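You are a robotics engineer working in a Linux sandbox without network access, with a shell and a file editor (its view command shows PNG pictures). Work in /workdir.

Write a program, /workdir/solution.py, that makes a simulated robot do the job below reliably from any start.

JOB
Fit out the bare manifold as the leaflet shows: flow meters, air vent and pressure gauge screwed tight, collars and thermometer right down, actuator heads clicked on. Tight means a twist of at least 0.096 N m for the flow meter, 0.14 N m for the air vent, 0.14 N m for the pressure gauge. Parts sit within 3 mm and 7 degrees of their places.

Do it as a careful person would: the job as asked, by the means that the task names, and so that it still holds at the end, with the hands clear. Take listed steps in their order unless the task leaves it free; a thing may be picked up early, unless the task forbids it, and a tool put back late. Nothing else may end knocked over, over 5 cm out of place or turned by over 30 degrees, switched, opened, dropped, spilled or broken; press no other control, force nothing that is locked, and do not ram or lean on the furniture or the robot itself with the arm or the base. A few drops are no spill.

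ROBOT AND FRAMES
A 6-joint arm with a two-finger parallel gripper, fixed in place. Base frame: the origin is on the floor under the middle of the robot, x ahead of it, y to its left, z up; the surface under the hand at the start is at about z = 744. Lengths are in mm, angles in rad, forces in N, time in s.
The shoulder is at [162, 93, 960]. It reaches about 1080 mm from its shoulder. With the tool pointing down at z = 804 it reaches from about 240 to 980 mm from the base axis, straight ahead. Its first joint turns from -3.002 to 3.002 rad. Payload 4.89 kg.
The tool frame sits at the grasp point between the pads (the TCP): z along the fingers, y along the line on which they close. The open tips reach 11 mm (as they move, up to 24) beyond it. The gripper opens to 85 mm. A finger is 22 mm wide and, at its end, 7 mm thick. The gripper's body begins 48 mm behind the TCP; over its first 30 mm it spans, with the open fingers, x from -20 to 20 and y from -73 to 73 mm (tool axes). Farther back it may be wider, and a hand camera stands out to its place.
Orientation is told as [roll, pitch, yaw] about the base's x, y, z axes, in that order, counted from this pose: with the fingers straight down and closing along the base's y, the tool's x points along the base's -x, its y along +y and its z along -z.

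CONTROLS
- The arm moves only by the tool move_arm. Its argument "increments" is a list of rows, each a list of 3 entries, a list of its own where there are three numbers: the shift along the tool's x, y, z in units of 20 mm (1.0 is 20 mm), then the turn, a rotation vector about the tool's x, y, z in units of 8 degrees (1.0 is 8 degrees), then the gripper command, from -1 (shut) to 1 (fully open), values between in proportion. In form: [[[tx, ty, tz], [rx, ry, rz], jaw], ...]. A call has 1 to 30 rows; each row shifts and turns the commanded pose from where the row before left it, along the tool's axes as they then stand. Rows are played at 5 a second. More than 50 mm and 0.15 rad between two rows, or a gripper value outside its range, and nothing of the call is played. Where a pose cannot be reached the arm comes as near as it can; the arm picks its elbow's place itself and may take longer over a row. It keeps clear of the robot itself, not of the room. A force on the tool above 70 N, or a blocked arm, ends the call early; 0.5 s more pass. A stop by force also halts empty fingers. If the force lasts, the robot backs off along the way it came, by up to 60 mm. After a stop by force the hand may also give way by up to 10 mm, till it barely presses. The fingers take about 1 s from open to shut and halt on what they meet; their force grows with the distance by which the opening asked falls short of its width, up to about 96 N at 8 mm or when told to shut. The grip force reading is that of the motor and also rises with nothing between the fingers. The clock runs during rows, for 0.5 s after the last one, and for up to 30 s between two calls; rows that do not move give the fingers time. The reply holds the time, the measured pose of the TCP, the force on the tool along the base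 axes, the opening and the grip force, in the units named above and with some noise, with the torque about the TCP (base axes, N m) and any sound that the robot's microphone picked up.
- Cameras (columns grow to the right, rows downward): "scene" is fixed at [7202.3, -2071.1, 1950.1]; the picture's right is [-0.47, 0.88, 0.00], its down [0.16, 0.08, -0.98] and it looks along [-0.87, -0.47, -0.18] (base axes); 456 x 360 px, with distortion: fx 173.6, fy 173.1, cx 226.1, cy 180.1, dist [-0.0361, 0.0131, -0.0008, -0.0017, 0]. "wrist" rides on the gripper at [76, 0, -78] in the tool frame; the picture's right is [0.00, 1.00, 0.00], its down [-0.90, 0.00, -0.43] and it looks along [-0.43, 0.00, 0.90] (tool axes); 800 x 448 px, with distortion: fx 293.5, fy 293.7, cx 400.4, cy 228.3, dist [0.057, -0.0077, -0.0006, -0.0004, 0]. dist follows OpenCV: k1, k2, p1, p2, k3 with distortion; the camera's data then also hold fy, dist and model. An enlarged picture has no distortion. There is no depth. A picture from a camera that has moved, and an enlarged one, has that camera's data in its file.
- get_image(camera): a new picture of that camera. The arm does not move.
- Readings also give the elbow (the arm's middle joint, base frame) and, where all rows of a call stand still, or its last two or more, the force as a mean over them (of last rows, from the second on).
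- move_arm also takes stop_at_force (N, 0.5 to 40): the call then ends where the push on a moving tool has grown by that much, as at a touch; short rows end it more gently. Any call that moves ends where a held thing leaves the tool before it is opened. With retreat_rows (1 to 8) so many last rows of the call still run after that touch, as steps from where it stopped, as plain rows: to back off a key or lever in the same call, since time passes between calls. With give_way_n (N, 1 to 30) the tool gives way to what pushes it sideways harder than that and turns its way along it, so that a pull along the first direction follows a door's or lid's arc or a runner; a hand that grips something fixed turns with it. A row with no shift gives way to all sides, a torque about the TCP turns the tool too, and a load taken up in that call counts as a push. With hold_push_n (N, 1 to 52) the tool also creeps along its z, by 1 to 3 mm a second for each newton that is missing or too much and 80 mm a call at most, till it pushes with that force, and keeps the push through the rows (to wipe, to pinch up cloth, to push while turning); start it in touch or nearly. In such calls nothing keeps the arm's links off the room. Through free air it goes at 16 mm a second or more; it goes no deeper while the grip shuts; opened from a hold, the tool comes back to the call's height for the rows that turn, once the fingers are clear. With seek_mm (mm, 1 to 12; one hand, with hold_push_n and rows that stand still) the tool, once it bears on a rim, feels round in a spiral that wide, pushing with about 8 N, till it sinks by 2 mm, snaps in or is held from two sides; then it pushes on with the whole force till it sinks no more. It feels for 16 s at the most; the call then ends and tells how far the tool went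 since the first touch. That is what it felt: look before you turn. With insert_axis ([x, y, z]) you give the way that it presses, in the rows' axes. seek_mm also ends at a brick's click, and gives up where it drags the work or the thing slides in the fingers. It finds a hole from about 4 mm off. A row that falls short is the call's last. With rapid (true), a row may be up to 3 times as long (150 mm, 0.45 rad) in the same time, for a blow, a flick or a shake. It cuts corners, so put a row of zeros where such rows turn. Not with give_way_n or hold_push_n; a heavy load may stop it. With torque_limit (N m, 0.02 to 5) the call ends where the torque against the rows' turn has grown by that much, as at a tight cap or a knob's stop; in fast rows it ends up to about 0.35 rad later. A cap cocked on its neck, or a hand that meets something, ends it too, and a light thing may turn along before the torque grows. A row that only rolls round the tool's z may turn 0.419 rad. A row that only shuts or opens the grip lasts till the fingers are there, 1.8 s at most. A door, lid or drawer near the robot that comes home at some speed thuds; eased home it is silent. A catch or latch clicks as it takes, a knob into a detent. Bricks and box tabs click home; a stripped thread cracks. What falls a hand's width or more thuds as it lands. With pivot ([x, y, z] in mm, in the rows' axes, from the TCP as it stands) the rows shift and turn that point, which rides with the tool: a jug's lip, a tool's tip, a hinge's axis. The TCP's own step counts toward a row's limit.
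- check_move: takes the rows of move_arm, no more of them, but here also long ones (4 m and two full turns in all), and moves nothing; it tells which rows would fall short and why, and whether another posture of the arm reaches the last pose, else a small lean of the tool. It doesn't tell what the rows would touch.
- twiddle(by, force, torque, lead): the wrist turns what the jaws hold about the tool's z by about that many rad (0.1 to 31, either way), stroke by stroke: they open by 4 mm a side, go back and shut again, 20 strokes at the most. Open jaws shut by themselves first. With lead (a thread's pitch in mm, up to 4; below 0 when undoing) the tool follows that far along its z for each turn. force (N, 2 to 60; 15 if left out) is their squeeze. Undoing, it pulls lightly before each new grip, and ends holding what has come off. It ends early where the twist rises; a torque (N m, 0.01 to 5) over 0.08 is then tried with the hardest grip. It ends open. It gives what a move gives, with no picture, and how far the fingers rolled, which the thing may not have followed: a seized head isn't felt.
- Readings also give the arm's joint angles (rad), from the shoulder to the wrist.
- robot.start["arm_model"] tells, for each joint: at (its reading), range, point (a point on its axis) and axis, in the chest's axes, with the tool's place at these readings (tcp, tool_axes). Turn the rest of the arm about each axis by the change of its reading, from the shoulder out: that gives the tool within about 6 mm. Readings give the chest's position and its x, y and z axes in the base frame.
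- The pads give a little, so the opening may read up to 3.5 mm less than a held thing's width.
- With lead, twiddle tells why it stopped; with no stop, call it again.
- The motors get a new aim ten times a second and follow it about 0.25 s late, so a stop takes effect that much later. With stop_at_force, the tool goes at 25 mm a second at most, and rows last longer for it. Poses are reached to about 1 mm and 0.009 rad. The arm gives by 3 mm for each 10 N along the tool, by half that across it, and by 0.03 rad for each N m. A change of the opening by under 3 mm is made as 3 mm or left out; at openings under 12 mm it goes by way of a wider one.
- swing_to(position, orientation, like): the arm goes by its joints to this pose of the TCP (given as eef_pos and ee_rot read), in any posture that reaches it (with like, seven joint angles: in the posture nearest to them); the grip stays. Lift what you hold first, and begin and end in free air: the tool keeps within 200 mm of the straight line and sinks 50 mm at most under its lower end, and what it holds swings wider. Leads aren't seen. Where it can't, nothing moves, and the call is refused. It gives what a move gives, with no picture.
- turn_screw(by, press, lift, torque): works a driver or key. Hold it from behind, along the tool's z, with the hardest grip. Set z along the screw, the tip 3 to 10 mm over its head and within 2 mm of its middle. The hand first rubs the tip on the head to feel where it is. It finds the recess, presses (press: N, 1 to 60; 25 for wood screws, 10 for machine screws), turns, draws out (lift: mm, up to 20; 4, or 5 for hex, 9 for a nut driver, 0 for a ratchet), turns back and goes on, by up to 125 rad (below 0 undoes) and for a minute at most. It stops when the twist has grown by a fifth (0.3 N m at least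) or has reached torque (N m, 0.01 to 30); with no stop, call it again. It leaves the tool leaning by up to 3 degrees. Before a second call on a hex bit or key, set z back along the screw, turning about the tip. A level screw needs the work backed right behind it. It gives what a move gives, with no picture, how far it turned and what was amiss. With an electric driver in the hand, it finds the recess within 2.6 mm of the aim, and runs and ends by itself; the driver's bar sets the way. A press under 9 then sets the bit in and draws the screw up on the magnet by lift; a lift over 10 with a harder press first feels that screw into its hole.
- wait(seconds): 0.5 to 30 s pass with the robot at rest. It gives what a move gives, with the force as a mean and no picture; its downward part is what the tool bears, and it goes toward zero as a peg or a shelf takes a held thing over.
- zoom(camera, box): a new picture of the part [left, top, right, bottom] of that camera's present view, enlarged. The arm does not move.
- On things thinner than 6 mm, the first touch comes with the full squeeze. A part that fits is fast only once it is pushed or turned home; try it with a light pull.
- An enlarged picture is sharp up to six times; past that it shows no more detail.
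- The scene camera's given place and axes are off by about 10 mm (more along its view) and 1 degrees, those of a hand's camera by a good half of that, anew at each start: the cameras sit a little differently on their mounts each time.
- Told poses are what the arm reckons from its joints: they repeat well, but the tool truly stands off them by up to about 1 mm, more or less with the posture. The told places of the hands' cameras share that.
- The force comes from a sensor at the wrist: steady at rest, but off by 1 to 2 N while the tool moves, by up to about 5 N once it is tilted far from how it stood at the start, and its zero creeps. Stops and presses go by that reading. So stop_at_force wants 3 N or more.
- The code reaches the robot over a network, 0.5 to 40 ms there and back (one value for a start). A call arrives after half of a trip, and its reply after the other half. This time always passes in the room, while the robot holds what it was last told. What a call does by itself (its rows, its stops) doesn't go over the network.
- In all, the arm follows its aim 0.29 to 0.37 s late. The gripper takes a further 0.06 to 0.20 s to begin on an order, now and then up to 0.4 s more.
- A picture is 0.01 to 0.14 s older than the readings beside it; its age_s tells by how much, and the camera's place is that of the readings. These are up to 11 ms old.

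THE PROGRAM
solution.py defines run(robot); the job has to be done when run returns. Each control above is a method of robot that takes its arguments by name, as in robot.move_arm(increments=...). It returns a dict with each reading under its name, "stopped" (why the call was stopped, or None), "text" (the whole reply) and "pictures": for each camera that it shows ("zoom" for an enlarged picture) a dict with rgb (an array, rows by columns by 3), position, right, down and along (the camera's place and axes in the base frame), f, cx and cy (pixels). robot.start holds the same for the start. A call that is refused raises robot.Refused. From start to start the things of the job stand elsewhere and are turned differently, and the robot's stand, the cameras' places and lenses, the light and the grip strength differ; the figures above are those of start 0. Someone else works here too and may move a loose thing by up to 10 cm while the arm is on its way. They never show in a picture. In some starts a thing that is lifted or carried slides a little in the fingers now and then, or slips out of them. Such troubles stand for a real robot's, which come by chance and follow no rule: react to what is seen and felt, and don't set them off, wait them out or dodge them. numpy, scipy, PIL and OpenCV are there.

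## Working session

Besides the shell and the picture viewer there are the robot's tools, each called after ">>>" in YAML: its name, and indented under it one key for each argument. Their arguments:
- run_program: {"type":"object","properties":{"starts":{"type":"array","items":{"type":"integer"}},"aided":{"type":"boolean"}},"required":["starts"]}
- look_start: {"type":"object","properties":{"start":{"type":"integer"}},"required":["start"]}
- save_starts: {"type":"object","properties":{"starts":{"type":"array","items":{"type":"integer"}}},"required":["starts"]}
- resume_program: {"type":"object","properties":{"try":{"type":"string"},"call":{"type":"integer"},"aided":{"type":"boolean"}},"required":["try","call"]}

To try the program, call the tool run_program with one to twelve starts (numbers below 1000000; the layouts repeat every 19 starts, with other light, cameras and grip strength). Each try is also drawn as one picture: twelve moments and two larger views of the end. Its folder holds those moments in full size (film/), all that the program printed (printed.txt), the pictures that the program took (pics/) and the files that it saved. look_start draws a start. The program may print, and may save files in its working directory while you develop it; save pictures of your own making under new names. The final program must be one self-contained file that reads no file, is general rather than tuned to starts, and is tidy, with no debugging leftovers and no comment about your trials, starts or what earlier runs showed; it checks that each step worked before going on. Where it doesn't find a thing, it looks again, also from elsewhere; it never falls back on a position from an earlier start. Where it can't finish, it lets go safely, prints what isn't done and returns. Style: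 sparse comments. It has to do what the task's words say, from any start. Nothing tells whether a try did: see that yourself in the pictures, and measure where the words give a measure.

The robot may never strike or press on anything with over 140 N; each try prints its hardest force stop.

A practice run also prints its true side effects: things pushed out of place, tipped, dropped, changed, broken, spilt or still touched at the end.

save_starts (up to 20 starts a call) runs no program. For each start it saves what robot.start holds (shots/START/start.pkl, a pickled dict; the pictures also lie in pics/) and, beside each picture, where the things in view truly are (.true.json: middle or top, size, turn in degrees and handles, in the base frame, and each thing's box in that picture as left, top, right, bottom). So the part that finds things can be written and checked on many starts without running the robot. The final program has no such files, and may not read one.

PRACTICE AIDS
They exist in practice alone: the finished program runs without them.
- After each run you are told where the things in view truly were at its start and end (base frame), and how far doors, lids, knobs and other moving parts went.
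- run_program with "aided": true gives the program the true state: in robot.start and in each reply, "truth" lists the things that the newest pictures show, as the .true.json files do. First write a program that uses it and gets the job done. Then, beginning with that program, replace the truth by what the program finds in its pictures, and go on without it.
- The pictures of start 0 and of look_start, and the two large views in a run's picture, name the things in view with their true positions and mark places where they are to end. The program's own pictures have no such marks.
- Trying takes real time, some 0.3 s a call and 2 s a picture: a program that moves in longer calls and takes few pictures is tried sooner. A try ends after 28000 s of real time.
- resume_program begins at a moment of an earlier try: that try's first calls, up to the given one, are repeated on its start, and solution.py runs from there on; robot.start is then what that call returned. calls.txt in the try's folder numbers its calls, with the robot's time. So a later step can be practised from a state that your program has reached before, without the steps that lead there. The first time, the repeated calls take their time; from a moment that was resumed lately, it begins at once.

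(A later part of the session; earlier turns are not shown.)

```bash
cd /workdir && cat src/e_hand.py src/f_scene.py
```

```text
# ---------------------------------------------------------------- the robot

SHOULDER = np.array([60., 0., 960.])
UPPER_ARM, FOREARM, SIDE_STEP, WRIST_LINK, HAND_LENGTH = 425., 392., 134., 100., 242.
ARM_RADIUS = 62.
GIVE = np.array([.15, .15, .3])  # mm per N along the tool's axes
OPEN = 85.
# The palm, the camera, its stalk and the housing opposite, by their corners in tool axes.
HAND_BOXES = [((-13, -14, -60), (13, 14, -48)), ((65, -14, -120), (101, 14, -84)),
              ((40, -6, -128), (65, 6, -104)), ((-58, -18, -126), (-32, 18, -85))]


class Setback(Exception):
    """A step did not work out and may be tried again."""


class Impasse(Exception):
    """The job cannot go on."""


@dataclass(eq=False)
class Pose:
    place: np.ndarray
    axes: np.ndarray

    def shifted(self, shift):
        return Pose(self.place + shift, self.axes)

    def backed(self, by):
        return self.shifted(-by * self.axes[:, 2])

    def turned(self, by, about):
        return Pose(about + turn(by) @ (self.place - about), turn(by) @ self.axes)

    def carries(self, held):
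        """A body given in tool axes, in the base frame."""
        return held.moved(self.place, self.axes)

    def holds(self, body):
        """A body given in the base frame, in tool axes."""
        return body.moved(-self.place).moved(0, self.axes.T)

    def bringing(self, held, target):
        """The pose nearest to this one at which the held body coincides with the target."""
        now = self.axes @ held.axis
        axes = turn(unit(np.cross(now, target.axis + 1e-7)) * angle(now, target.axis)) @ self.axes
        return Pose(target.foot - axes @ held.foot, axes)

    def resembles(self, other):
        return length(self.place - other.place) < 25 and length(rotvec(self.axes.T @ other.axes)) < 12 * DEG

    @property
    def tilt(self):
        return angle(self.axes[:, 2], -UP)

    @cached_property
    def wrist(self):
        """The wrist's middle, the arm's sideways direction, and the fifth joint's axis."""
        middle = self.place - HAND_LENGTH * self.axes[:, 2]
        out = (middle - SHOULDER)[:2]
        side = heading(bearing(out) + np.arccos(min(1, SIDE_STEP / length(out))))
        return middle, side, unit(np.cross(self.axes[:, 2], side))

    @property
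    def roll(self):
        """The last joint's angle."""
        return np.arctan2(self.wrist[2] @ self.axes[:, 1], -self.wrist[2] @ self.axes[:, 0])

    @property
    def in_reach(self):
        middle, side, link = self.wrist
        return (215 < length(middle - WRIST_LINK * link - SIDE_STEP * side - SHOULDER) < UPPER_ARM + FOREARM - 6
                and abs(self.roll) < 2.95 and abs(side @ self.axes[:, 2]) < .9)

    def toward(self, other, share):
        """A pose on the way to the other; the last joint goes the way that its limits allow."""
        z, goal = self.axes[:, 2], other.axes[:, 2]
        pose = Pose(self.place + share * (other.place - self.place),
                    turn(unit(np.cross(z, goal)) * angle(z, goal) * share) @ self.axes)
        return pose.turned(pose.axes[:, 2] * (self.roll + share * (other.roll - self.roll) - pose.roll), pose.place)

    def way_to(self, other, stride, swing=.13):
        count = int(max(length(other.place - self.place) / stride,
                        length(rotvec(self.axes.T @ other.axes)) / swing)) + 1
        while True:
            way = [self.toward(other, (k + 1) / count) for k in range(count)]
            if count > 99 or all(length(rotvec(a.axes.T @ b.axes)) <= swing for a, b in zip([self] + way, way)):
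                return way
            count += 1 + count // 8


def tip_reach(gap):
    """How far the fingertips stand beyond the TCP at this opening."""
    return np.sqrt(57.15 ** 2 - (gap / 2 - 6) ** 2) - 33


def finger_boxes(gap):
    """Opposite corners, in tool axes, of boxes that hold the fingers and their links."""
    y, tip = gap / 2, tip_reach(gap)
    finger = np.array([[(-11, y, tip - 14), (11, y + 9, tip)],
                       [(-11, y, tip - 38), (11, y + 16, tip - 14)],
                       [(-14, y + 1, tip - 52), (14, y + 31, tip - 38)],
                       [(-20, min(y, 12), -90), (20, max(y + 31, 64), tip - 52)]])
    return np.r_[finger, finger * [1, -1, 1]]


def box_points(a, b, spacing):
    lines = [np.linspace(p, q, int(abs(q - p) / spacing) + 2) for p, q in zip(a, b)]
    points = np.array(list(product(*lines)))
    return points[((points == a) | (points == b)).any(1)]


@lru_cache(maxsize=None)
def hand_points(gap):
    """Points on the hand in tool axes, and the room that each wants."""
    y, tip, knee = gap / 2, tip_reach(gap), min(63 + gap / 6, 73)
    # Sections of a finger: distance from its tip, inner and outer y, and the half widths at these.
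    sections = np.array([(0, y, y + 7, 9, 9), (3, y, y + 7, 11, 11), (7, y, y + 13, 11, 8), (38, y, y + 22, 13, 9),
                         (48, y, y + 33, 14, 14), (63, y, min(y + 37, 76), 19, 14), (tip + 80, 12, knee, 21, 13),
                         (tip + 104, 12, 45, 15, 13)])
    points = []
    for back in (0, 3, 7, 14, 22, 30, 38, 48, 56, 66, 78, tip + 68, tip + 80, tip + 92):
        inner, outer, wide, narrow = (np.interp(back, sections[:, 0], column) for column in sections.T[1:])
        points += [(u * (wide + v * (narrow - wide)), side * (inner + v * (outer - inner)), tip - back)
                   for u, v, side in product(np.linspace(-1, 1, 4), np.linspace(0, 1, 2 + int(back / 25)), (-1, 1))
                   if abs(u) == 1 or v in (0, 1)]
    for box in HAND_BOXES:
        points += list(box_points(*box, 13))
    points += [39 * heading(a * DEG) - back * UP for a in range(0, 360, 24) for back in range(104, 215, 18)]
    return np.array(points), np.minimum(1.2 + (tip - np.array(points)[:, 2]) / 60, 4)


def arm_points(pose):
    """Points along the middle of the wrist and the forearm."""
    middle, side, link = pose.wrist
    knee = middle - WRIST_LINK * link
    end = knee - SIDE_STEP * side
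    span = length(end - SHOULDER)
    ahead = (end - SHOULDER) / span
    along = (UPPER_ARM ** 2 - FOREARM ** 2 + span ** 2) / (2 * span)
    elbow = SHOULDER + along * ahead + np.sqrt(max(UPPER_ARM ** 2 - along ** 2, 0)) * np.cross(ahead, side)
    return np.vstack([np.linspace(middle - 18 * pose.axes[:, 2], knee - 18 * link, 4),
                      np.linspace(knee, end - 15 * side, 5), np.linspace(end, elbow, 9)])


class Arm:
    """Moves the tool. Rows build on the commanded pose, so that pose is tracked as `aim`."""

    def __init__(self, robot):
        self.robot, self.reading = robot, robot.start
        self.opening, self.force_zero, self.clicked = OPEN, np.zeros(3), False
        self.anchor()

    @property
    def pose(self):
        axes = Rotation.from_euler('xyz', self.reading['ee_rot']).as_matrix() @ pointing(0)
        return Pose(np.array(self.reading['eef_pos'], float), axes)

    @property
    def gap(self):
        return self.reading['finger_gap']

    @property
    def force(self):
        return self.reading['contact_force'] - self.force_zero

    @property
    def twist(self):
        return self.reading['torque'][2]

    def anchor(self):
        self.aim, self.checks = self.pose, 0

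    def tare(self):
        self.force_zero = np.array(self.reading['contact_force'], float)

    def rest(self):
        self.reading = self.robot.wait(seconds=.5)

    def play(self, poses, **options):
        """One row for each pose; returns why the arm stopped early, if it did."""
        for k in range(0, len(poses), 30):
            rows = []
            for pose in poses[k:k + 30]:
                rows.append([((pose.place - self.aim.place) @ self.aim.axes / 20).tolist(),
                             (rotvec(self.aim.axes.T @ pose.axes) / (8 * DEG)).round(9).tolist(),
                             2 * self.opening / OPEN - 1])
                self.aim = pose
            self.reading = self.robot.move_arm(increments=rows, **options)
            self.clicked |= bool(re.search('heard:.*(snap|click)', self.reading['text']))
            if self.reading['stopped'] or 'hold_push_n' in options:
                self.anchor()
                return self.reading['stopped']
        return None

    def move(self, *stops, stride=40.):
        """Through free air; raises unless the last stop is reached."""
        for _ in range(2):
            way = [self.aim]
            for stop in stops:
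                way += way[-1].way_to(stop, stride) + [stop]
            stopped = self.play(way[1:])
            if stopped:
                raise Setback(stopped)
            off, twist = self.pose.place - self.aim.place, rotvec(self.pose.axes @ self.aim.axes.T)
            if length(off) < 1.6 and length(twist) < .02:
                self.checks = min(self.checks + 1, 6)
                self.aim = self.aim.shifted(off / self.checks).turned(twist / self.checks, self.aim.place)
                return
            self.anchor()
            if length(off) > 20:
                break
            stops = stops[-1:]
        raise Setback('the arm fell short of its pose')

    def feel(self, goal, force, stride=4.):
        """Slowly to the goal; tells whether something was touched on the way."""
        return bool(self.play(self.aim.way_to(goal, stride) + [goal], stop_at_force=force))

    def bear_down(self, force):
        """One step toward pressing straight down with this force and with none to the sides."""
        step = self.aim.axes @ (GIVE * ((self.force - force * UP) @ self.aim.axes))
        goal = self.aim.shifted(step)
        self.play(self.aim.way_to(goal, 2.5) + [goal])

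    def roll(self, by, pace, lead=0., **options):
        start = self.aim
        angles = np.linspace(0, by, int(abs(by) / pace) + 2)[1:]
        return self.play([start.turned(a * start.axes[:, 2], start.place).backed(-lead * a / (2 * np.pi))
                          for a in angles], **options)

    def grip(self, opening):
        self.opening = float(np.clip(opening, 0, OPEN))
        self.play([self.aim])

    def can_follow(self, *stops):
        """Asks the robot, which knows its own body, whether it gets through these poses."""
        way = [self.aim]
        for stop in stops:
            way += way[-1].way_to(stop, 250, .7)
        rows = [[((b.place - a.place) @ a.axes / 20).tolist(), (rotvec(a.axes.T @ b.axes) / (8 * DEG)).tolist(),
                 2 * self.opening / OPEN - 1] for a, b in zip(way, way[1:])]
        return len(rows) <= 30 and not self.robot.check_move(increments=rows).get('would fall short')


# ---------------------------------------------------------------- what is on the table

class Scene:
    def __init__(self, mouths):
        self.mouths, self.scale = mouths, mouths[0].scale
        self.axes = turn(bearing(mouths[3].foot - mouths[0].foot) * UP)
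        self.origin = mouths[1].foot - self.scale * MOUTHS[1][3] * UP
        self.table = self.origin[2]
        self.board = self.box((-172, -148, -20), (172, 54, 18))
        self.pipework = [mouth.solids[0] for mouth in mouths]
        for y, z in BARS:
            self.pipework.append(self.box((-167, y - 15, z - 15), (141, y + 15, z + 15)))
            self.pipework += [self.box((x - 7, y - 18, 18), (x + 7, y + 18, z + 18)) for x in (-83, 83)]
            self.pipework += [self.box((x - 10, y - 10, z - 37), (x + 10, y + 10, z)) for x in (-53, 0, 53)]
        self.fixtures = [self.board] + self.pipework
        self.stand, self.blocks, self.loose, self.fitted = [], {}, [], []

    def at(self, *place):
        return self.origin + self.scale * self.axes @ place

    def box(self, low, high):
        return self.at(*np.add(low, high) / 2), self.axes, self.scale * np.subtract(high, low) / 2, False

    def find_stand(self, points):
        """The leaflet: a sheet full of print that leans back by about 30 degrees on a prop."""
        height = points[:, 2] - self.table
        points = points[(height > 8) & (height < 320) & (length(points - self.origin) < 550)
                        & (distance(points, self.fixtures) > 15)]
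        if len(points) < 20:
            return
        trios = points[np.random.default_rng(0).integers(len(points), size=(3, 3000))]
        normals = unit(np.cross(trios[1] - trios[0], trios[2] - trios[0]))
        within = abs(normals @ points.T - (normals * trios[0]).sum(1)[:, None]) < 3
        within &= (abs(abs(normals[:, 2]) - .5) < .08)[:, None]
        best = within.sum(1).argmax()
        axes = frame(normals[best] * np.sign(normals[best, 2]), UP)
        away = axes[:, 1] * np.sign(trios[0, best] @ axes[:, 1])
        sheet = np.array(sorted(points[within[best]], key=away.dot)).reshape(-1, 3)
        sheet = max(np.split(sheet, 1 + np.flatnonzero(np.diff(sheet @ away) > 50)), key=len)
        if len(sheet) < 15:
            return
        base = sheet[0] + 200 * away - axes[:, 0] * (sheet[0, 2] - self.table) / axes[2, 0]
        level = frame(UP, axes[:, 0])
        self.stand = [(base + 160 * axes[:, 0], axes, np.array([165, 240, 4]), False),
                      (base + 175 * level[:, 0], level, np.array([30, 240, 280]), False)]

    def seat(self, shape, mouth):
        return Body(shape, self.mouths[mouth].at(-KINDS[shape].sunk), UP, self.scale)

    def solids(self, skip=None):
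        parts = [solid for b in self.loose + self.fitted if b is not skip for solid in b.solids]
        return self.fixtures + self.stand + list(self.blocks.values()) + parts

    def screens(self):
        """Corners of boxes that hide what lies on the board."""
        signs = np.array(list(product((-1, 1), repeat=3)))
        return np.array([middle + signs * (half - 2) @ axes.T for middle, axes, half, _ in
                         self.pipework + [solid for b in self.fitted for solid in b.solids]])

    def over_board(self, body):
        return distance([np.r_[body.middle[:2], self.table]], [self.board])[0] < 25

    def hidden(self, body, eye):
        """The share of the body that the pipework hides from the eye."""
        rays = body.skin[::9] + np.arange(20, 170, 8)[:, None, None] * unit(eye - body.middle)
        return (distance(rays.reshape(-1, 3), self.pipework) < 0).reshape(len(rays), -1).any(0).mean()

    def ground(self, grid):
        """The points let down onto the table, the board or a block."""
        grid = np.array(grid)
        grid[..., 2] = self.table
        for middle, axes, half, _ in [self.board, *self.blocks.values()]:
            grid[(abs((grid - middle) @ axes) < half)[..., :2].all(-1), 2] = middle[2] + half[2]
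        return grid

    def lacking(self, shape):
        return len(KINDS[shape].mouths) - sum(b.shape is shape for b in self.loose + self.fitted)

    def admit(self, guesses):
        """Takes the best guesses that leave each other room, and the blocks that they stand in."""
        for body in sorted(guesses, key=lambda b: -b.score):
            others = self.fixtures + [s for b in self.loose + self.fitted for s in b.solids]
            core = (body.skin + body.middle) / 2
            if body.score > .2 and self.lacking(body.shape) and distance(core, others).min() > 2:
                self.loose.append(body)
        stored = {shape: [b.foot for b in self.loose if b.shape is shape and b.axis[2] > .98
                          and abs(b.foot[2] - self.table - KINDS[shape].stored * self.scale) < 4]
                  for shape in (METER, GAUGE, VENT)}
        if len(stored[METER]) == 3:
            a, b = max(combinations(stored[METER], 2), key=lambda pair: length(pair[0] - pair[1]))
            self.blocks[METER] = self.block((a + b) / 2, b)
        if stored[GAUGE] and stored[VENT]:
            self.blocks[GAUGE] = self.block(stored[GAUGE][0], stored[VENT][0])

    def block(self, middle, toward):
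        return (np.r_[middle[:2], self.table], frame(UP, toward - middle),
                self.scale * np.array([101, 21.5, 29]), False)
```

```bash
cd /workdir && cat src/g_plan.py src/z_debug.py src/zz_drop.py; cat lg
```

```text
# ---------------------------------------------------------------- planning

# The tool's pose at a part, the part in tool axes, the opening to come with, and the shifts on the way out.
Grasp = namedtuple('Grasp', 'pose held opening way_out')


@lru_cache(maxsize=None)
def holds(shape, scale):
    """Ways to hold a part across its axis, as (cost, the part in tool axes); those from above come first."""
    kind = KINDS[shape]
    low, high = scale * np.array(kind.grip)
    tip = tip_reach(2 * shape.radius * scale)
    found = [(.3 * k, Body(shape, UP * (tip + scale * height), -UP, scale)) for k, height in enumerate(kind.tips)]
    for slant, side in product((20, 30, 40, 45, 50, 60, 75, 90, 110, 130, 135), (-1, 1)):
        axis = heading(0, (180 - side * slant) * DEG)
        for across, depth in ((0, 15), (0, 10), (0, 6.5), (3.5, 7), (6, 5), (6.5, 4), (-3, 8), (-5, 6)):
            middle = np.array([across * np.sign(axis[0] * axis[2]), 0, tip - depth])
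            line = middle + np.arange(low - high, high - low)[:, None] / 2 * axis
            contact = ((abs(line[:, 0]) < 9) & (line[:, 2] < tip - 2)).sum() / 2
            found.append(((slant / 45) ** 2 + 4 / contact + abs(across) / 20,
                          Body(shape, middle - axis * (low + high) / 2, axis, scale)))
    return found


def spins(held, target, count=24):
    """Tool poses in reach, all round the target's axis, at which the held part is on the target."""
    base = frame(target.axis, UP if abs(target.axis[2]) < .999 else target.foot)
    for spin in np.linspace(0, 2 * np.pi, count, endpoint=False):
        axes = base @ turn(spin * UP) @ frame(held.axis, UP if held.axis[2] > -.999 else heading(0)).T
        if axes[2, 2] < -np.cos(62 * DEG):
            pose = Pose(target.foot - axes @ held.foot, axes)
            if pose.in_reach:
                yield pose


def strain(pose):
    return .8 * (pose.tilt / (45 * DEG)) ** 2 + .04 * pose.roll ** 2 + 3 * pose.axes[2, 1] ** 2


def cheapest(options, room):
    """Yields the (cost, option) pairs' options in order, with little room counted as a cost and none as a bar."""
    ready = []
    for cost, option in sorted(options, key=lambda pair: pair[0]) + [(np.inf, None)]:
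        ready.sort(key=lambda pair: -pair[0])
        while ready and ready[-1][0] <= cost:
            yield ready.pop()[1]
        spare = room(option) if option else 0
        if spare > 0:
            ready.append((cost + .08 * max(8 - spare, 0), option))


class Planner:
    HOVER = 55.

    def __init__(self, arm, scene):
        self.arm, self.scene, self.tried = arm, scene, []

    def room(self, poses, gap, held=None, skip=None):
        """The least spare room between the robot, with what it holds, and the things on the table."""
        solids, least = self.scene.solids(skip), np.inf
        middles, sizes = np.array([s[0] for s in solids]), np.array([length(s[2]) for s in solids])
        hand, wanted = hand_points(round(gap))
        if held:
            hand, wanted = np.r_[hand, held.skin], np.r_[wanted, np.zeros(len(held.skin))]
        for pose in poses:
            if not pose.in_reach:
                return -1
            points = pose.place + hand @ pose.axes.T
            least = min(least, 4 * (points[:, 2] - wanted - self.scene.table).min())
            if least > 0:
                near = [solids[0], *compress(solids, length(middles - pose.backed(90).place) < sizes + 150)]
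                least = min(least, (distance(points, near) - wanted).min(),
                            distance(arm_points(pose), solids).min() - ARM_RADIUS)
            if least <= 0:
                break
        return least

    def ways(self, goal, held):
        """Stops on ways to the goal that keep clear of everything, the lowest first."""
        start, gap = self.arm.aim, held.width if held else self.arm.opening
        wanted = min(18, self.room([start], gap, held) - 1, self.room([goal], gap, held) - 1)
        front = self.scene.at(0, -130, 0)
        for height, detour in product(self.scene.table + np.array([0, 140, 190, 240, 290, 360]), (False, True)):
            a, b = (p.shifted(UP * max(height - p.place[2], 0)) for p in (start, goal))
            middle = a.toward(b, .5)
            stops = [a, Pose(np.r_[front[:2], middle.place[2]], middle.axes), b] if detour else [a, b]
            stops = [p for p in stops if min(length(p.place - start.place), length(p.place - goal.place)) > 1] + [goal]
            way = (p for a, b in zip([start] + stops, stops) for p in a.way_to(b, 25, .25))
            if all(self.room([p], gap, held) > max(wanted, 0)
                   or (wanted < 0 and length(p.place[:2] - start.place[:2]) < 1) for p in way):
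                yield stops

    def route(self, goal, held=None, onward=()):
        """A clear way that the arm can follow, and then go onward from; None if there is none."""
        return next((stops for stops in islice(self.ways(goal, held), 4) if self.arm.can_follow(*stops, *onward)), None)

    def placings(self, held, target, gap, skip=None):
        """Poses that put the held part on the target, with room to come down and to draw back."""
        def room(pose):
            return self.room([pose, pose.backed(30), pose.shifted(25 * UP), pose.shifted(70 * UP)], gap, skip=skip)
        return cheapest([(strain(pose), pose) for pose in spins(held, target)], room)

    def room_to_take(self, body, grasp):
        pose, held, opening, way_out = grasp
        spare = self.room([pose, pose.backed(20), pose.backed(self.HOVER)], opening, skip=body)
        if spare <= 0 or distance(hand_points(round(opening))[0], held.solids).min() < 1:
            return 0
        return min(spare, self.room([pose], body.width, skip=body),
                   self.room(map(pose.shifted, way_out[-2:]), body.width, held, body))

    def grasps(self, body, target):
        """Grasps across the part's axis; those from which it can go straight to the target cost less."""
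        for cost, held in holds(body.shape, body.scale):
            poses = list(spins(held, body))
            if poses and not any(self.placings(held, target, body.width + 6, body)):
                cost += 2
            for pose, (spare, dearer) in product(poses, ((16, 0), (8, .25))):
                yield cost + strain(pose) + dearer, Grasp(pose, held, body.width + spare, [40 * UP])

    @staticmethod
    def snatches(body):
        """Any way at all of getting the pads round a part that lies in a tight spot."""
        for yaw, tilt, roll, depth in product(range(0, 360, 20), (5, 15, 25, 36, 48, 60), range(0, 360, 15), (2, 8)):
            axes = pointing(yaw * DEG, tilt * DEG) @ turn(roll * DEG * UP)
            pose = Pose(body.waist, axes).backed(tip_reach(body.width) - depth)
            if abs(axes[2, 1]) < .3 and pose.in_reach:
                held, way_out = pose.holds(body), [2 * UP - by * axes[:, 2] for by in (0, 30, Planner.HOVER)]
                cost = strain(pose) + 2 * abs(np.sin(2 * np.arcsin(held.axis[1]))) - depth / 10
                for spare in (8, 22, 40):
                    yield cost + spare / 50, Grasp(pose, held, min(body.width + spare, OPEN), way_out)

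    def reach_for(self, body, grasps):
        """The best grasp not yet tried that the arm can get to, with the stops on the way; else None."""
        def untried(grasp):
            return not any(map(grasp.pose.resembles, self.tried))
        for grasp in islice(filter(untried, cheapest(grasps, partial(self.room_to_take, body))), 30):
            self.tried.append(grasp.pose)
            onward = [grasp.pose.shifted(shift) for shift in (0, *grasp.way_out)]
            stops = self.route(grasp.pose.backed(self.HOVER), onward=onward)
            if stops:
                return grasp, stops
        return None

    def lay_downs(self, held, spots):
        """Poses for putting the held part on a free spot of the table."""
        options, shape = [], held.shape
        for (i, spot), (k, lean) in product(enumerate(spots), enumerate(np.array(KINDS[shape].lays) * DEG)):
            for yaw in np.arange(0, 360, 30) * DEG if lean else [0]:
                axis = heading(bearing(-spot) + yaw, lean)
                foot = np.r_[(spot - axis * shape.height / 2)[:2], self.scene.table - shape.lowest(lean) * held.scale]
                options += [(.1 * i + 1.5 * k + 2 * (np.cos(yaw) < -.1) + strain(pose), pose)
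                            for pose in spins(held, Body(shape, foot, axis, held.scale))]
        return cheapest(options, lambda p: self.room([p, p.backed(40), p.shifted(40 * UP)], held.width + 12))

    def sweep(self, pose, gap):
        """The first pose and the angle of the longest free turn about the tool's own axis."""
        step = 10 * DEG
        poses = [pose.turned(pose.axes[:, 2] * (k * step - pose.roll), pose.place) for k in range(-16, 17)]
        runs = [list(run) for free, run in groupby(poses, lambda p: self.room([p], gap) > 2) if free]
        if not runs or len(max(runs, key=len)) < 4:
            raise Setback('no room to turn the part')
        run = max(runs, key=len)
        return run[0], (len(run) - 1) * step




# ================= development logging
import pickle, time, traceback
np.set_printoptions(precision=1, suppress=True, linewidth=220)
cv2.setNumThreads(1)
_LOG = open('log.txt', 'w'); _PICS = []; _PK = open('log.pkl', 'wb'); _S = dict(n=0, truth=[], f=None)
def say(*a):
    f = _S['f']
    print('%4d %6.1f' % (_S['n'], f.arm.reading['clock'] if f else 0), *a, file=_LOG, flush=True)
def _d(x):
    if isinstance(x, Body):
        s = '<%s %s lean %.0f az %.0f s%.2f' % (KINDS[x.shape].name.split()[-1] if x.shape in KINDS else 'mouth', x.middle, angle(x.axis, UP) / DEG, bearing(x.axis) / DEG, x.score)
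        T = [t for t in _S['truth'] if x.shape in KINDS and t['name'].endswith(KINDS[x.shape].name)]
        if T and x.score:
            t = min(T, key=lambda t: length(t['centre'] - x.middle)); s += ' err %s tilt %s' % (x.middle - t['centre'], t['tilt'])
        return s + '>'
    if isinstance(x, Shape): return KINDS[x].name
    if isinstance(x, Pose): return '(%s tilt %.0f roll %.0f)' % (x.place, x.tilt / DEG, x.roll / DEG)
    if isinstance(x, View): return 'V%d' % x.no
    if isinstance(x, (list, tuple)): return '[' + ' '.join(_d(y) for y in x) + ']'
    if isinstance(x, float): return '%.2f' % x
    return str(x).replace('\n', '')
def _wrap(owner, name, args=True):
    fn = getattr(owner, name) if owner else globals()[name]
    def w(*a, **k):
        t = time.process_time(); sh = _d(a[1:] if owner else a[:1]) if args else ''
        if name in 'survey search pick lay_down bring enter press_head push_home fit_part recover withdraw'.split(): say('>', name, sh)
        try: r = fn(*a, **k)
        except Exception as e:
            say('!!', name, e)
            if not hasattr(e, 'told'): e.told = 1; print(_S['n'], name, str(e)[:50])
            raise
        if r is not None and name not in ('bring', 'look_at_held') or name == 'seen_over': say('<', name, _d(r), 'cpu %.1f' % (time.process_time() - t))
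        return r
    setattr(owner, name, w) if owner else globals().__setitem__(name, w)
for _n in 'survey search inspect pick look_at_held lay_down bring enter screw_in stroke push_home press_head seen_over finish fit_part recover withdraw'.split():
    if hasattr(Fitter, _n): _wrap(Fitter, _n, _n in ('search', 'inspect', 'fit_part'))
_wrap(None, 'find_in_hand', False)
_admit = Scene.admit
def admit(self, g):
    _admit(self, g)
    for b in self.loose: say('   ', _d(b))
Scene.admit = admit
_view = Fitter.view
def view(self, pic, scr):
    v = _view(self, pic, scr); v.no = len(_PICS); q = dict(pic); q['rgb'] = cv2.imencode('.png', pic['rgb'])[1]
    h = self.held
    _PICS.append(0); pickle.dump(dict(name='', pic=q, p=self.arm.pose.place, R=self.arm.pose.axes, gap=self.arm.gap, truth=_S['last'], call=_S['n'], held=h and (KINDS[h.shape].name, h.foot, h.axis)), _PK); _PK.flush()
    say('  pic', v.no)
    return v
Fitter.view = view
class _Robot:
    def __init__(s, r): s.r = r; s.start = r.start; s.Refused = r.Refused
    def __getattr__(s, name):
        def call(**k):
            r = getattr(s.r, name)(**k); _S['n'] += 1
            if name in ('zoom', 'get_image'):
                _S['last'] = r.get('truth')
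                for t in r.get('truth') or []:
                    _S['truth'] = [u for u in _S['truth'] if u['name'] != t['name'] or length(np.array(u['centre']) - t['centre']) > 25] + [t]
            if name == 'move_arm':
                extra = [l.replace('the force on the tool changed by as much as was asked', 'FORCE').replace('the torque grew by the amount asked', 'TORQUE').split('; the command')[0][:110] for l in r['text'].split('\n') if not l.startswith(('clock', 'eef_pos', 'ee_rot', 'contact_force:', 'torque', 'finger_gap', 'grasp_force', 'joint', 'elbow', 'chest', 'mean'))]
                say('      mv', len(k['increments']), *['%s=%.2g' % (a[:6], b) for a, b in k.items() if np.isscalar(b)], r['eef_pos'], 'q6 %.2f' % r['joint angles'][-1], 'F', np.array(r['contact_force']) - _S['f'].arm.force_zero, 'Tz', r['torque'][2], 'gap', r['finger_gap'], round(r['grasp_force']), *extra)
            if name == 'check_move' and r.get('would fall short'): say('      short', str(r['would fall short'])[:150])
            return r
        return call
_init = Fitter.__init__
def init(self, robot):
    _init(self, robot); _S['f'] = self
Fitter.__init__ = init
_run = run
def run(robot):
    try: _run(_Robot(robot))
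    except Exception: say(traceback.format_exc()); print(traceback.format_exc()[-300:])
    f = _S['f']; sc = f.scene
    if sc: pickle.dump(dict(cam=f.camera.__dict__, o=sc.origin, A=sc.axes, s=sc.scale, stand=sc.stand), open('cal.pkl', 'wb'))
    import resource
    print('fitted', len(sc.fitted) if sc else None, 'cpu', round(time.process_time()), 'MB', resource.getrusage(0).ru_maxrss // 1024)
_rng = np.random.default_rng(int(time.time() * 1000) % 99991)
_move, _bring, _fit = Arm.move, Fitter.bring, Fitter.fit_part
def move(self, *stops, **k):
    if _S.pop('now', 0):
        way = [self.aim]
        for s in stops: way += way[-1].way_to(s, 30)
        self.play(way[1:2 + int(len(way) * _rng.uniform(0, .9))]); self.grip(self.gap + 15); self.grip(0)
        raise Setback('TEST DROP')
    return _move(self, *stops, **k)
def bring(self, *a):
    _S['now'] = _S.pop('drop', 0)
    return _bring(self, *a)
def fit_part(self, shape, index):
    if shape is COLLAR and _S.get(('no', index)): return
    _S['drop'] = _rng.random() < (.45 if len(KINDS[shape].mouths) > 1 else .7)
    try: _fit(self, shape, index)
    except Impasse:
        print('GAVE UP', KINDS[shape].name); _S['no', index] = 1; self.withdraw()
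Arm.move, Fitter.bring, Fitter.fit_part = move, bring, fit_part
#!/bin/bash
# lg RUN FROM TO [pattern to drop]
awk -v a=$2 -v b=$3 '$1+0>=a && $1+0<=b' /workdir/runs/$1*/log.txt | grep -v -E "${4:-XXXX}" | sed -e 's/stopped in row/SIR/; s/  */ /g; s/\[ /[/g; s/ cpu .*//; s/stops so far.* N//' | cut -c1-170
```

```bash
cd /workdir && cat src/a_head.py src/b_camera.py src/c_shapes.py
```

```text
"""Fits out the heating manifold: flow meters, collars, vent, gauge, thermometer, heads.

Lengths are in mm. Every part is a body of revolution, placed by its foot and its axis.
"""
import re
from collections import namedtuple
from dataclasses import dataclass, replace
from functools import cached_property, lru_cache, partial
from itertools import combinations, compress, groupby, islice, permutations, product

import cv2
import numpy as np
from scipy.optimize import least_squares
from scipy.sparse import coo_matrix
from scipy.sparse.csgraph import connected_components
from scipy.spatial import ConvexHull
from scipy.spatial.transform import Rotation

UP = np.array([0., 0., 1.])
DEG = np.pi / 180
ROUGH_TABLE_HEIGHT = 744.


# ---------------------------------------------------------------- geometry

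def length(v):
    return np.linalg.norm(v, axis=-1)


def unit(v):
    return v / (length(v)[..., None] + 1e-12)


def turn(rotvec):
    return Rotation.from_rotvec(rotvec).as_matrix()


def rotvec(matrix):
    return Rotation.from_matrix(matrix).as_rotvec()


def angle(a, b):
    return np.arccos(np.clip(unit(a) @ unit(b), -1, 1))


def bearing(v):
    return np.arctan2(v[1], v[0])


def heading(yaw, lean=np.pi / 2):
    return np.array([np.cos(yaw) * np.sin(lean), np.sin(yaw) * np.sin(lean), np.cos(lean)])


def frame(z, toward):
    """Axes with the given z and with x on the side of `toward`."""
    x = toward + [1e-6, 2e-6, 3e-6]
    x = unit(x - z * (x @ z))
    return np.array([x, np.cross(z, x), z]).T


def pointing(yaw, tilt=0.):
    """Tool axes with the fingers down, then swung by `tilt` toward `yaw`."""
    return turn(yaw * UP) @ turn([0, -tilt, 0]) @ np.diag([-1., 1., -1.])


def lattice(middle, reach, step):
    """A level square of points."""
    line = np.arange(-reach, reach + 1e-6, step, dtype=np.float32)
    x, y = np.meshgrid(line, line)
    return np.dstack([x, y, 0 * x]) + np.float32(middle)


def ring(radius):
    return np.uint8(abs(length(lattice([0, 0, 0], int(radius) + 1, 1)) - radius) < .5)


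def blur(image, sigma):
    return cv2.GaussianBlur(image, (0, 0), sigma)


def peaks(score, spacing, count, least=0.):
    """Indices of the highest local maxima."""
    top = (score >= cv2.dilate(score, np.ones((2 * spacing + 1,) * 2, np.uint8))) & (score > least)
    order = np.argsort(-score[top])[:count]
    return tuple(np.argwhere(top)[order].T)


def distance(points, solids):
    """Signed distance to the nearest solid; each is (middle, axes, half size, is a cylinder)."""
    middle, axes, half, is_round = (np.array(column, np.float32) for column in zip(*solids))
    x, y, z = np.moveaxis(axes.transpose(0, 2, 1) @ (np.float32(points).T - middle[:, :, None]), 1, 0)
    is_round = is_round[:, None]
    out = np.array([np.sqrt(x * x + is_round * y * y), abs(y) * (1 - is_round), abs(z)]) - half.T[:, :, None]
    return (np.sqrt((np.maximum(out, 0) ** 2).sum(0)) + np.minimum(out.max(0), 0)).min(0)


# ---------------------------------------------------------------- camera

class Camera:
    """What the pictures tell about the wrist camera: its mounting error and colour cast."""

    def __init__(self):
        self.twist, self.shift = np.eye(3), np.zeros(3)
        self.cast = np.zeros(3, np.float32)

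    def balance(self, views):
        """Takes the gripper's own body for neutral grey."""
        hand = views[0].blind > 0
        tones = np.float32([v.tone[hand] for v in views]) / View.TONE_UNIT
        tints = tones - tones.mean(2, keepdims=True)
        change = length(tints.std(0))
        self.cast = np.median(tints.mean(0)[change <= np.median(change)], 0)

    def calibrate(self, views):
        """Finds the mounting under which the views agree; returns the points that they share."""
        first = np.cumsum([0] + [len(v.features[0]) for v in views])
        owner = np.repeat(np.arange(len(views)), np.diff(first))
        sights = np.vstack([v.features[0] for v in views])
        axes = np.array([v.told_axes for v in views])[owner]
        places = np.array([v.told_place for v in views])[owner]
        pairs = np.vstack([views[i].matches(views[j]) + first[[i, j]]
                           for i, j in combinations(range(len(views)), 2)])
        spread = np.array([.02, .02, .02, 10, 10, 15])
        pixel = 1 / views[0].focal[0]

        def rays(u, k):
            local = sights[k] @ turn(u[:3] * spread[:3]).T
            return places[k] + axes[k] @ (u[3:] * spread[3:]), np.einsum('nij,nj->ni', axes[k], local)

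        def skew(u, pairs):
            (o1, d1), (o2, d2) = rays(u, pairs[:, 0]), rays(u, pairs[:, 1])
            n1, n2 = np.cross(o2 - o1, d1), np.cross(o2 - o1, d2)
            return (n1 * d2).sum(1) / (np.hypot(length(n1), length(n2)) + 1e-9) / pixel

        def meet(u):
            o, d = rays(u, used)
            across = np.eye(3) - d[:, :, None] * d[:, None, :]
            lhs = (gather @ across.reshape(-1, 9)).reshape(-1, 3, 3) + 1e-9 * np.eye(3)
            rhs = gather @ np.einsum('nij,nj->ni', across, o)
            points = np.linalg.solve(lhs, rhs[:, :, None])[:, :, 0]
            return points, np.einsum('nij,nj->ni', across, unit(points[track] - o)) / pixel, lhs

        u = np.zeros(6)
        pairs = pairs[abs(skew(u, pairs)) < 25]
        for scale in (3, .7):
            u = least_squares(lambda u: np.r_[skew(u, pairs), u], u, loss='cauchy', f_scale=scale).x
        pairs = pairs[abs(skew(u, pairs)) < 1.2]
        links = coo_matrix((np.ones(len(pairs)), tuple(pairs.T)), shape=(len(sights),) * 2)
        label = connected_components(links, directed=False)[1]
        used = np.unique(pairs)
        track = np.unique(label[used], return_inverse=True)[1]
        gather = coo_matrix((np.ones(len(used)), (track, np.arange(len(used))))).tocsr()
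        u = least_squares(lambda u: np.r_[meet(u)[1].ravel(), .3 * u], u, loss='cauchy', f_scale=.4).x
        self.twist, self.shift = turn(u[:3] * spread[:3]), u[3:] * spread[3:]
        points, miss, firmness = meet(u)
        return points[(gather @ (length(miss) > 1.) == 0) & (np.linalg.eigvalsh(firmness)[:, 0] > .008)]


class View:
    """One picture of the wrist camera; it is blind where the boxes given as `screens` stand."""
    TONE_UNIT = 10000.

    def __init__(self, picture, camera, screens):
        self.rgb = np.ascontiguousarray(picture['rgb'], np.uint8)
        self.camera, self.screens = camera, screens
        self.told_place = np.array(picture['position'], float)
        self.told_axes = turn(rotvec(np.array([picture['right'], picture['down'], picture['along']]).T))
        self.focal = np.float32([picture['f'], picture.get('fy', picture['f'])])
        self.middle = np.float32([picture['cx'], picture['cy']]) - np.float32(.5)
        self.distortion = np.float32(picture.get('dist', np.zeros(5)))

    @property
    def place(self):
        return self.told_place + self.told_axes @ self.camera.shift

    def project(self, points):
        axes = self.told_axes @ self.camera.twist
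        q = np.float32(axes.T) @ (np.float32(points).reshape(-1, 3) - np.float32(self.place)).T
        x, y = np.clip(q[:2] / np.maximum(q[2], 1), -2.2, 2.2)
        if self.distortion.any():
            k1, k2, p1, p2 = self.distortion[:4]
            r2 = np.minimum(x * x + y * y, 3.5)
            gain = 1 + r2 * (k1 + r2 * k2) + 2 * (p1 * y + p2 * x)
            x, y = x * gain + p2 * r2, y * gain + p1 * r2
        pixels = np.stack([x * self.focal[0] + self.middle[0], y * self.focal[1] + self.middle[1]], -1)
        return pixels.reshape(np.shape(points)[:-1] + (2,))

    def tones(self, pixels):
        """White-balanced log colours."""
        tone = cv2.remap(self.tone, pixels, None, cv2.INTER_LINEAR, borderMode=cv2.BORDER_REPLICATE)
        return np.float32(tone) / np.float32(self.TONE_UNIT) - self.camera.cast

    def shows(self, pixels):
        return cv2.remap(self.blind, pixels, None, cv2.INTER_NEAREST, borderValue=1) == 0

    @cached_property
    def tone(self):
        return np.uint16(np.log(blur(np.float32(self.rgb), .7) + 12) * self.TONE_UNIT)

    @cached_property
    def blind(self):
        mask = np.zeros(self.rgb.shape[:2], np.uint8)
        for corners in self.project(self.screens):
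            cv2.fillConvexPoly(mask, cv2.convexHull(np.int32(corners)), 1)
        return cv2.dilate(mask, np.ones((9, 9), np.uint8))

    @cached_property
    def grain(self):
        """Edge direction as a doubled-angle vector that is near 1000 long on any clear edge."""
        tone = blur(np.float32(self.tone) / self.TONE_UNIT, max(.6, self.focal[0] / 700))
        gx, gy = cv2.Sobel(tone, -1, 1, 0, scale=1 / 8), cv2.Sobel(tone, -1, 0, 1, scale=1 / 8)
        xx, xy, yy = (cv2.transform(g, np.ones((1, 3))) for g in (gx * gx, gx * gy, gy * gy))
        power = xx + yy + max(6 * np.percentile((xx + yy)[::4, ::4], 40), 1e-4)
        return np.int16(1000 * np.dstack([(xx - yy) / power, 2 * xy / power]))

    @cached_property
    def features(self):
        grey = cv2.createCLAHE(2., (8, 4)).apply(cv2.cvtColor(self.rgb, cv2.COLOR_RGB2GRAY))
        clear = 1 - cv2.dilate(self.blind, np.ones((41, 41), np.uint8))
        sift = cv2.SIFT_create(1500, contrastThreshold=.02, enable_precise_upscale=True)
        spots, marks = sift.detectAndCompute(grey, clear)
        flat = (np.array([s.pt for s in spots]) - self.middle) / self.focal
        flat = cv2.undistortPointsIter(flat[:, None], np.eye(3), self.distortion, None, None,
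                                       (cv2.TERM_CRITERIA_COUNT, 20, 0))[:, 0]
        return unit(np.c_[flat, np.ones(len(flat))]), np.sqrt(marks / marks.sum(1, keepdims=True))

    def matches(self, other):
        alike = self.features[1] @ other.features[1].T
        own, best = np.arange(len(alike)), alike.argmax(1)
        mutual, top = alike.argmax(0)[best] == own, alike[own, best]
        alike[own, best] = 0
        return np.c_[own, best][mutual & (1 - top < .7 * (1 - alike.max(1)))]


# ---------------------------------------------------------------- shapes

# Log colour of each surface: red less blue, red less green, lightness; then their spreads.
COLOURS = dict(brass=(.72, .19, -.5, .25, .13, .4), white=(0, 0, 0, .15, .09, .42),
               grey=(0, 0, -.6, .15, .09, .38), black=(0, 0, -1.3, .18, .1, .42),
               clear=(.03, .02, -.1, .16, .13, .4), red=(1.2, 1., -.8, .55, .4, .6),
               blue=(-.8, -.35, -.9, .4, .3, .5))


# What a shape shows from one side: weighted edges, weighted coloured patches, points just beside it.
Aspect = namedtuple('Aspect', 'points directions weights patches colours rarity beside')


class Shape:
    """A profile of (radius, height[, colour from here on]), turned about its axis."""

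    def __init__(self, *profile):
        self.corners = np.array([p[:2] for p in profile], float)
        names = []
        for p in profile[:-1]:
            names.append(p[2] if len(p) > 2 else names[-1])
        self.names, self.colours = np.array(names), np.float32([COLOURS[n] for n in names])
        self.starts, self.sides = self.corners[:-1], np.diff(self.corners, axis=0)
        self.normals = unit(self.sides[:, ::-1] * [1, -1])
        self.offsets = (self.normals * self.starts).sum(1)
        self.radius, self.height = self.corners.max(0)
        self.aspects = {}

    def lowest(self, lean):
        """Height of the lowest point over the foot when the axis leans by this much."""
        return (self.corners @ [-np.sin(lean), np.cos(lean)]).min()

    def hit(self, eye, points):
        """Where the rays through the points first meet the shape (1 at the point), and on which side."""
        d, (nr, nz) = points - eye, self.normals.T
        k, m = self.offsets - nz * eye[2], d[:, 2:] * nz
        a = nr ** 2 * (d[:, :2] ** 2).sum(1, keepdims=True) - m ** 2 + 1e-12
        b = nr ** 2 * (d[:, :2] @ eye[:2])[:, None] + k * m
        root = np.sqrt(np.maximum(b * b - a * (nr ** 2 * (eye[:2] @ eye[:2]) - k ** 2), 0))
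        t = np.array([-b - root, -b + root]) / a
        r = np.hypot(eye[0] + t * d[:, :1], eye[1] + t * d[:, 1:2]) - self.starts[:, 0]
        z = eye[2] + t * d[:, 2:] - self.starts[:, 1]
        along = (r * self.sides[:, 0] + z * self.sides[:, 1]) / length(self.sides) ** 2
        t = np.where((abs(r * nr + z * nz) < .01) & (along >= 0) & (along <= 1), t, 9).min(0)
        return t.min(1), t.argmin(1)

    def lines(self, eye, step):
        """Points and directions of all rims and side outlines for an eye in the x-z plane."""
        points, directions = [], []
        for (r, z), side, (nr, nz), offset in zip(self.starts, self.sides, self.normals, self.offsets):
            for a in np.linspace(0, 2 * np.pi, int(2 * np.pi * r / step), endpoint=False):
                points.append([r * np.cos(a), r * np.sin(a), z])
                directions.append([-np.sin(a), np.cos(a), 0])
            if abs(offset - nz * eye[2]) < abs(nr * eye[0]):
                c, count = (offset - nz * eye[2]) / (nr * eye[0]), round(length(side) / step)
                for s, i in product((-np.sqrt(1 - c * c), np.sqrt(1 - c * c)), range(count)):
                    ri, zi = (r, z) + side * (i + .5) / count
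                    points.append([ri * c, ri * s, zi])
                    directions.append([side[0] * c, side[0] * s, side[1]])
        return np.array(points), unit(np.array(directions))

    def aspect(self, slant, distance):
        key = round(slant / (3 * DEG)), round(5 * np.log(max(distance, 50)))
        if key not in self.aspects:
            out, middle = heading(0, key[0] * 3 * DEG), UP * self.height / 2
            eye = middle + np.exp(key[1] / 5) * out
            points, directions = self.lines(eye, 2.5)
            across = np.cross(directions, unit(points - eye))
            (t1, s1), (t2, s2) = (self.hit(eye, points + k * unit(across)) for k in (-.3, .3))
            depth = length(points - eye)
            sharp = (abs(t1 - t2) * depth > 5) | (self.names[s1] != self.names[s2])
            fold = 1 - (self.normals[s1] * self.normals[s2]).sum(1)
            weights = np.where(sharp, 1, .4 * np.minimum(fold, 1)) * length(across)
            seen = ((1 - self.hit(eye, points)[0]) * depth < .3) & (weights > .15)
            beside = (points + 3.5 * unit(across) * np.sign(t2 - t1)[:, None])[seen & sharp][::2]
            size = np.hypot(self.radius, self.height / 2)
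            screen = middle + lattice([0, 0, 0], size, size / 9.5).reshape(-1, 3) @ frame(out, UP).T
            t, side = self.hit(eye, screen)
            patches, side = (eye + t[:, None] * (screen - eye))[t < 9], side[t < 9]
            rarity = (self.names[side] == self.names[side, None]).mean(0) ** -.5
            self.aspects[key] = Aspect(points[seen], directions[seen], weights[seen], patches,
                                       self.colours[side], rarity, beside[self.hit(eye, beside)[0] == 9])
        return self.aspects[key]

    @cached_property
    def skin(self):
        points = []
        for start, side in zip(self.starts, self.sides):
            for r, z in np.linspace(start, start + side, int(length(side) / 6) + 1, endpoint=False):
                points += [r * heading(a) + z * UP
                           for a in np.linspace(0, 2 * np.pi, int(1.2 * r) + 1, endpoint=False)]
        return np.array(points)


@dataclass(eq=False)
class Body:
    shape: Shape
    foot: np.ndarray
    axis: np.ndarray
    scale: float
    score: float = 0.

    def at(self, height):
        return self.foot + self.axis * height * self.scale

    @property
    def middle(self):
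        return self.at(self.shape.height / 2)

    @property
    def top(self):
        return self.at(self.shape.height)

    @property
    def waist(self):
        return self.at(np.mean(KINDS[self.shape].grip))

    @property
    def width(self):
        return 2 * self.shape.radius * self.scale

    @cached_property
    def skin(self):
        return self.foot + self.scale * self.shape.skin @ frame(self.axis, UP).T

    @cached_property
    def solids(self):
        axes = frame(self.axis, UP)
        return [(self.at(z + dz / 2), axes, self.scale * np.array([r + max(dr, 0), r, dz / 2]), True)
                for (r, z), (dr, dz) in zip(self.shape.starts, self.shape.sides) if dz > 2]

    def moved(self, shift, rotation=np.eye(3), about=0., grow=1.):
        return replace(self, foot=about + grow * rotation @ (self.foot - about) + shift,
                       axis=rotation @ self.axis, scale=grow * self.scale)

    def seen_from(self, view):
        out = view.place - self.middle
        aspect = self.shape.aspect(angle(out, self.axis), length(out) / self.scale)
        axes = frame(self.axis, out).T
        points, patches, beside = (self.foot + self.scale * p @ axes
                                   for p in (aspect.points, aspect.patches, aspect.beside))
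        return aspect._replace(points=points, patches=patches, beside=beside, directions=aspect.directions @ axes)


METER = Shape((0, 0, 'brass'), (7, 0), (7, 10.4), (12.6, 10.4), (12.6, 21.4), (10, 21.4, 'black'),
              (10, 33.3), (7.6, 33.3, 'clear'), (7.6, 67.5), (5.3, 70.6), (0, 70.6))
COLLAR = Shape((10.9, 1.2, 'red'), (11.8, 0), (14.7, 0), (14.7, 13.3), (11.6, 13.3), (10.9, 12.5), (10.9, 1.2))
VENT = Shape((0, 0, 'brass'), (6, 0), (6, 9.9), (9.2, 9.9), (9.2, 18), (15.4, 21.8), (15.4, 51.8),
             (16.5, 51.8), (16.5, 58), (4, 59.8, 'black'), (4, 68.6), (0, 68.6))
GAUGE = Shape((0, 0, 'brass'), (5, 0), (5, 9.9), (7, 9.9), (7, 20.3, 'black'), (20.1, 20.3), (20.1, 38.6),
              (18.1, 40.2, 'white'), (0, 40.2))
THERMOMETER = Shape((0, 0, 'grey'), (2, 0), (3.45, 3.4), (3.45, 23.5), (16, 23.5), (16.8, 24.3),
                    (16.8, 35.4), (15.6, 36.4), (15.2, 36.4, 'white'), (0, 36.4))
HEAD = Shape((0, 12, 'black'), (15, 12), (15, 0, 'white'), (18.4, 0), (18.4, 1.2, 'grey'),
             (18.4, 8, 'white'), (19.7, 10.2), (19.7, 44.5), (17.1, 49.2), (7.9, 49.2, 'blue'),
             (7.9, 52.3), (7.1, 53), (0, 53))


def socket(outer, bore, height):
    return Shape((outer, -height, 'brass'), (outer, 0), (bore, 0), (bore, -height, 'black'), (0, -height))


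METER_PORT, VENT_PORT = socket(12.2, 8, 11), socket(10.1, 6.5, 11.8)
GAUGE_PORT, POCKET = socket(8.7, 5.1, 11.6), socket(7.7, 3.9, 23.5)
VALVE = Shape((13.9, -9, 'brass'), (13.9, -1.2), (12.7, 0), (0, 0))

# The mouths on the manifold: x runs along the flow bar to its closed end, z up from the table.
MOUTHS = [(METER_PORT, -53, 0, 109.4), (METER_PORT, 0, 0, 109.4), (METER_PORT, 53, 0, 109.4),
          (VENT_PORT, 115.7, 0, 109.6), (GAUGE_PORT, 119.3, -96.3, 80.8), (POCKET, -110.4, 0, 123.2),
          (VALVE, -53, -96.3, 84.5), (VALVE, 0, -96.3, 84.5), (VALVE, 53, -96.3, 84.5)]
BARS = [(0, 83.5), (-96.3, 57.5)]


@dataclass(eq=False)
class Kind:
    name: str
    mouths: tuple        # where on the manifold it belongs
    mark: tuple          # height and radius of a piece whose colour stands out from wood and brass
    rests: tuple         # leans, in degrees, at which it may be found
    lays: tuple          # leans at which it can be put down, the best first
    grip: tuple          # lower and upper end of the band that the pads take
    tips: tuple          # heights for the fingertips in a grip from straight above
    sunk: float          # how far below the mouth its foot ends
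    entry: float         # how far below the mouth its foot is once it has found its way in
    stored: float = 0.   # height of its foot when it stands in a block
    twist: float = 0.    # N m that count as tight


KINDS = {
    METER: Kind('flow meter', (0, 1, 2), mark=(46, 8), rests=(72, 92, 110), lays=(92, 60),
                grip=(10.4, 30), tips=(23.4, 13), sunk=9.2, entry=2.4, stored=19, twist=.096),
    COLLAR: Kind('collar', (0, 1, 2), mark=(9, 14), rests=(0, 45, 90), lays=(0, 50, 90),
                 grip=(0, 13.3), tips=(3, 5), sunk=-12.3, entry=-19),
    VENT: Kind('air vent', (3,), mark=(64.5, 4.5), rests=(68, 88, 108), lays=(88, 60),
               grip=(24, 51.8), tips=(36,), sunk=9.9, entry=2.4, stored=19, twist=.14),
    GAUGE: Kind('pressure gauge', (4,), mark=(30, 18), rests=(0, 52, 90, 180), lays=(52, 90, 180),
                grip=(20.3, 38.6), tips=(20,), sunk=9.4, entry=2.4, stored=19, twist=.14),
    THERMOMETER: Kind('thermometer', (5,), mark=(29, 13), rests=(0, 35, 60, 92, 180), lays=(60, 85, 95, 180),
                      grip=(24.3, 35.4), tips=(21, 26, 29.5), sunk=22.3, entry=6, stored=5.5),
    HEAD: Kind('actuator head', (7, 8, 6), mark=(26, 20), rests=(0, 90, 170), lays=(0, 90, 170),
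               grip=(10.2, 44.5), tips=(20,), sunk=9, entry=-2.5)}
LEAD = 1.5                   # of the threads
HEAD_SHOULDER = (9.7, 49.2)  # radius and height at which the fingertips press a head on
```

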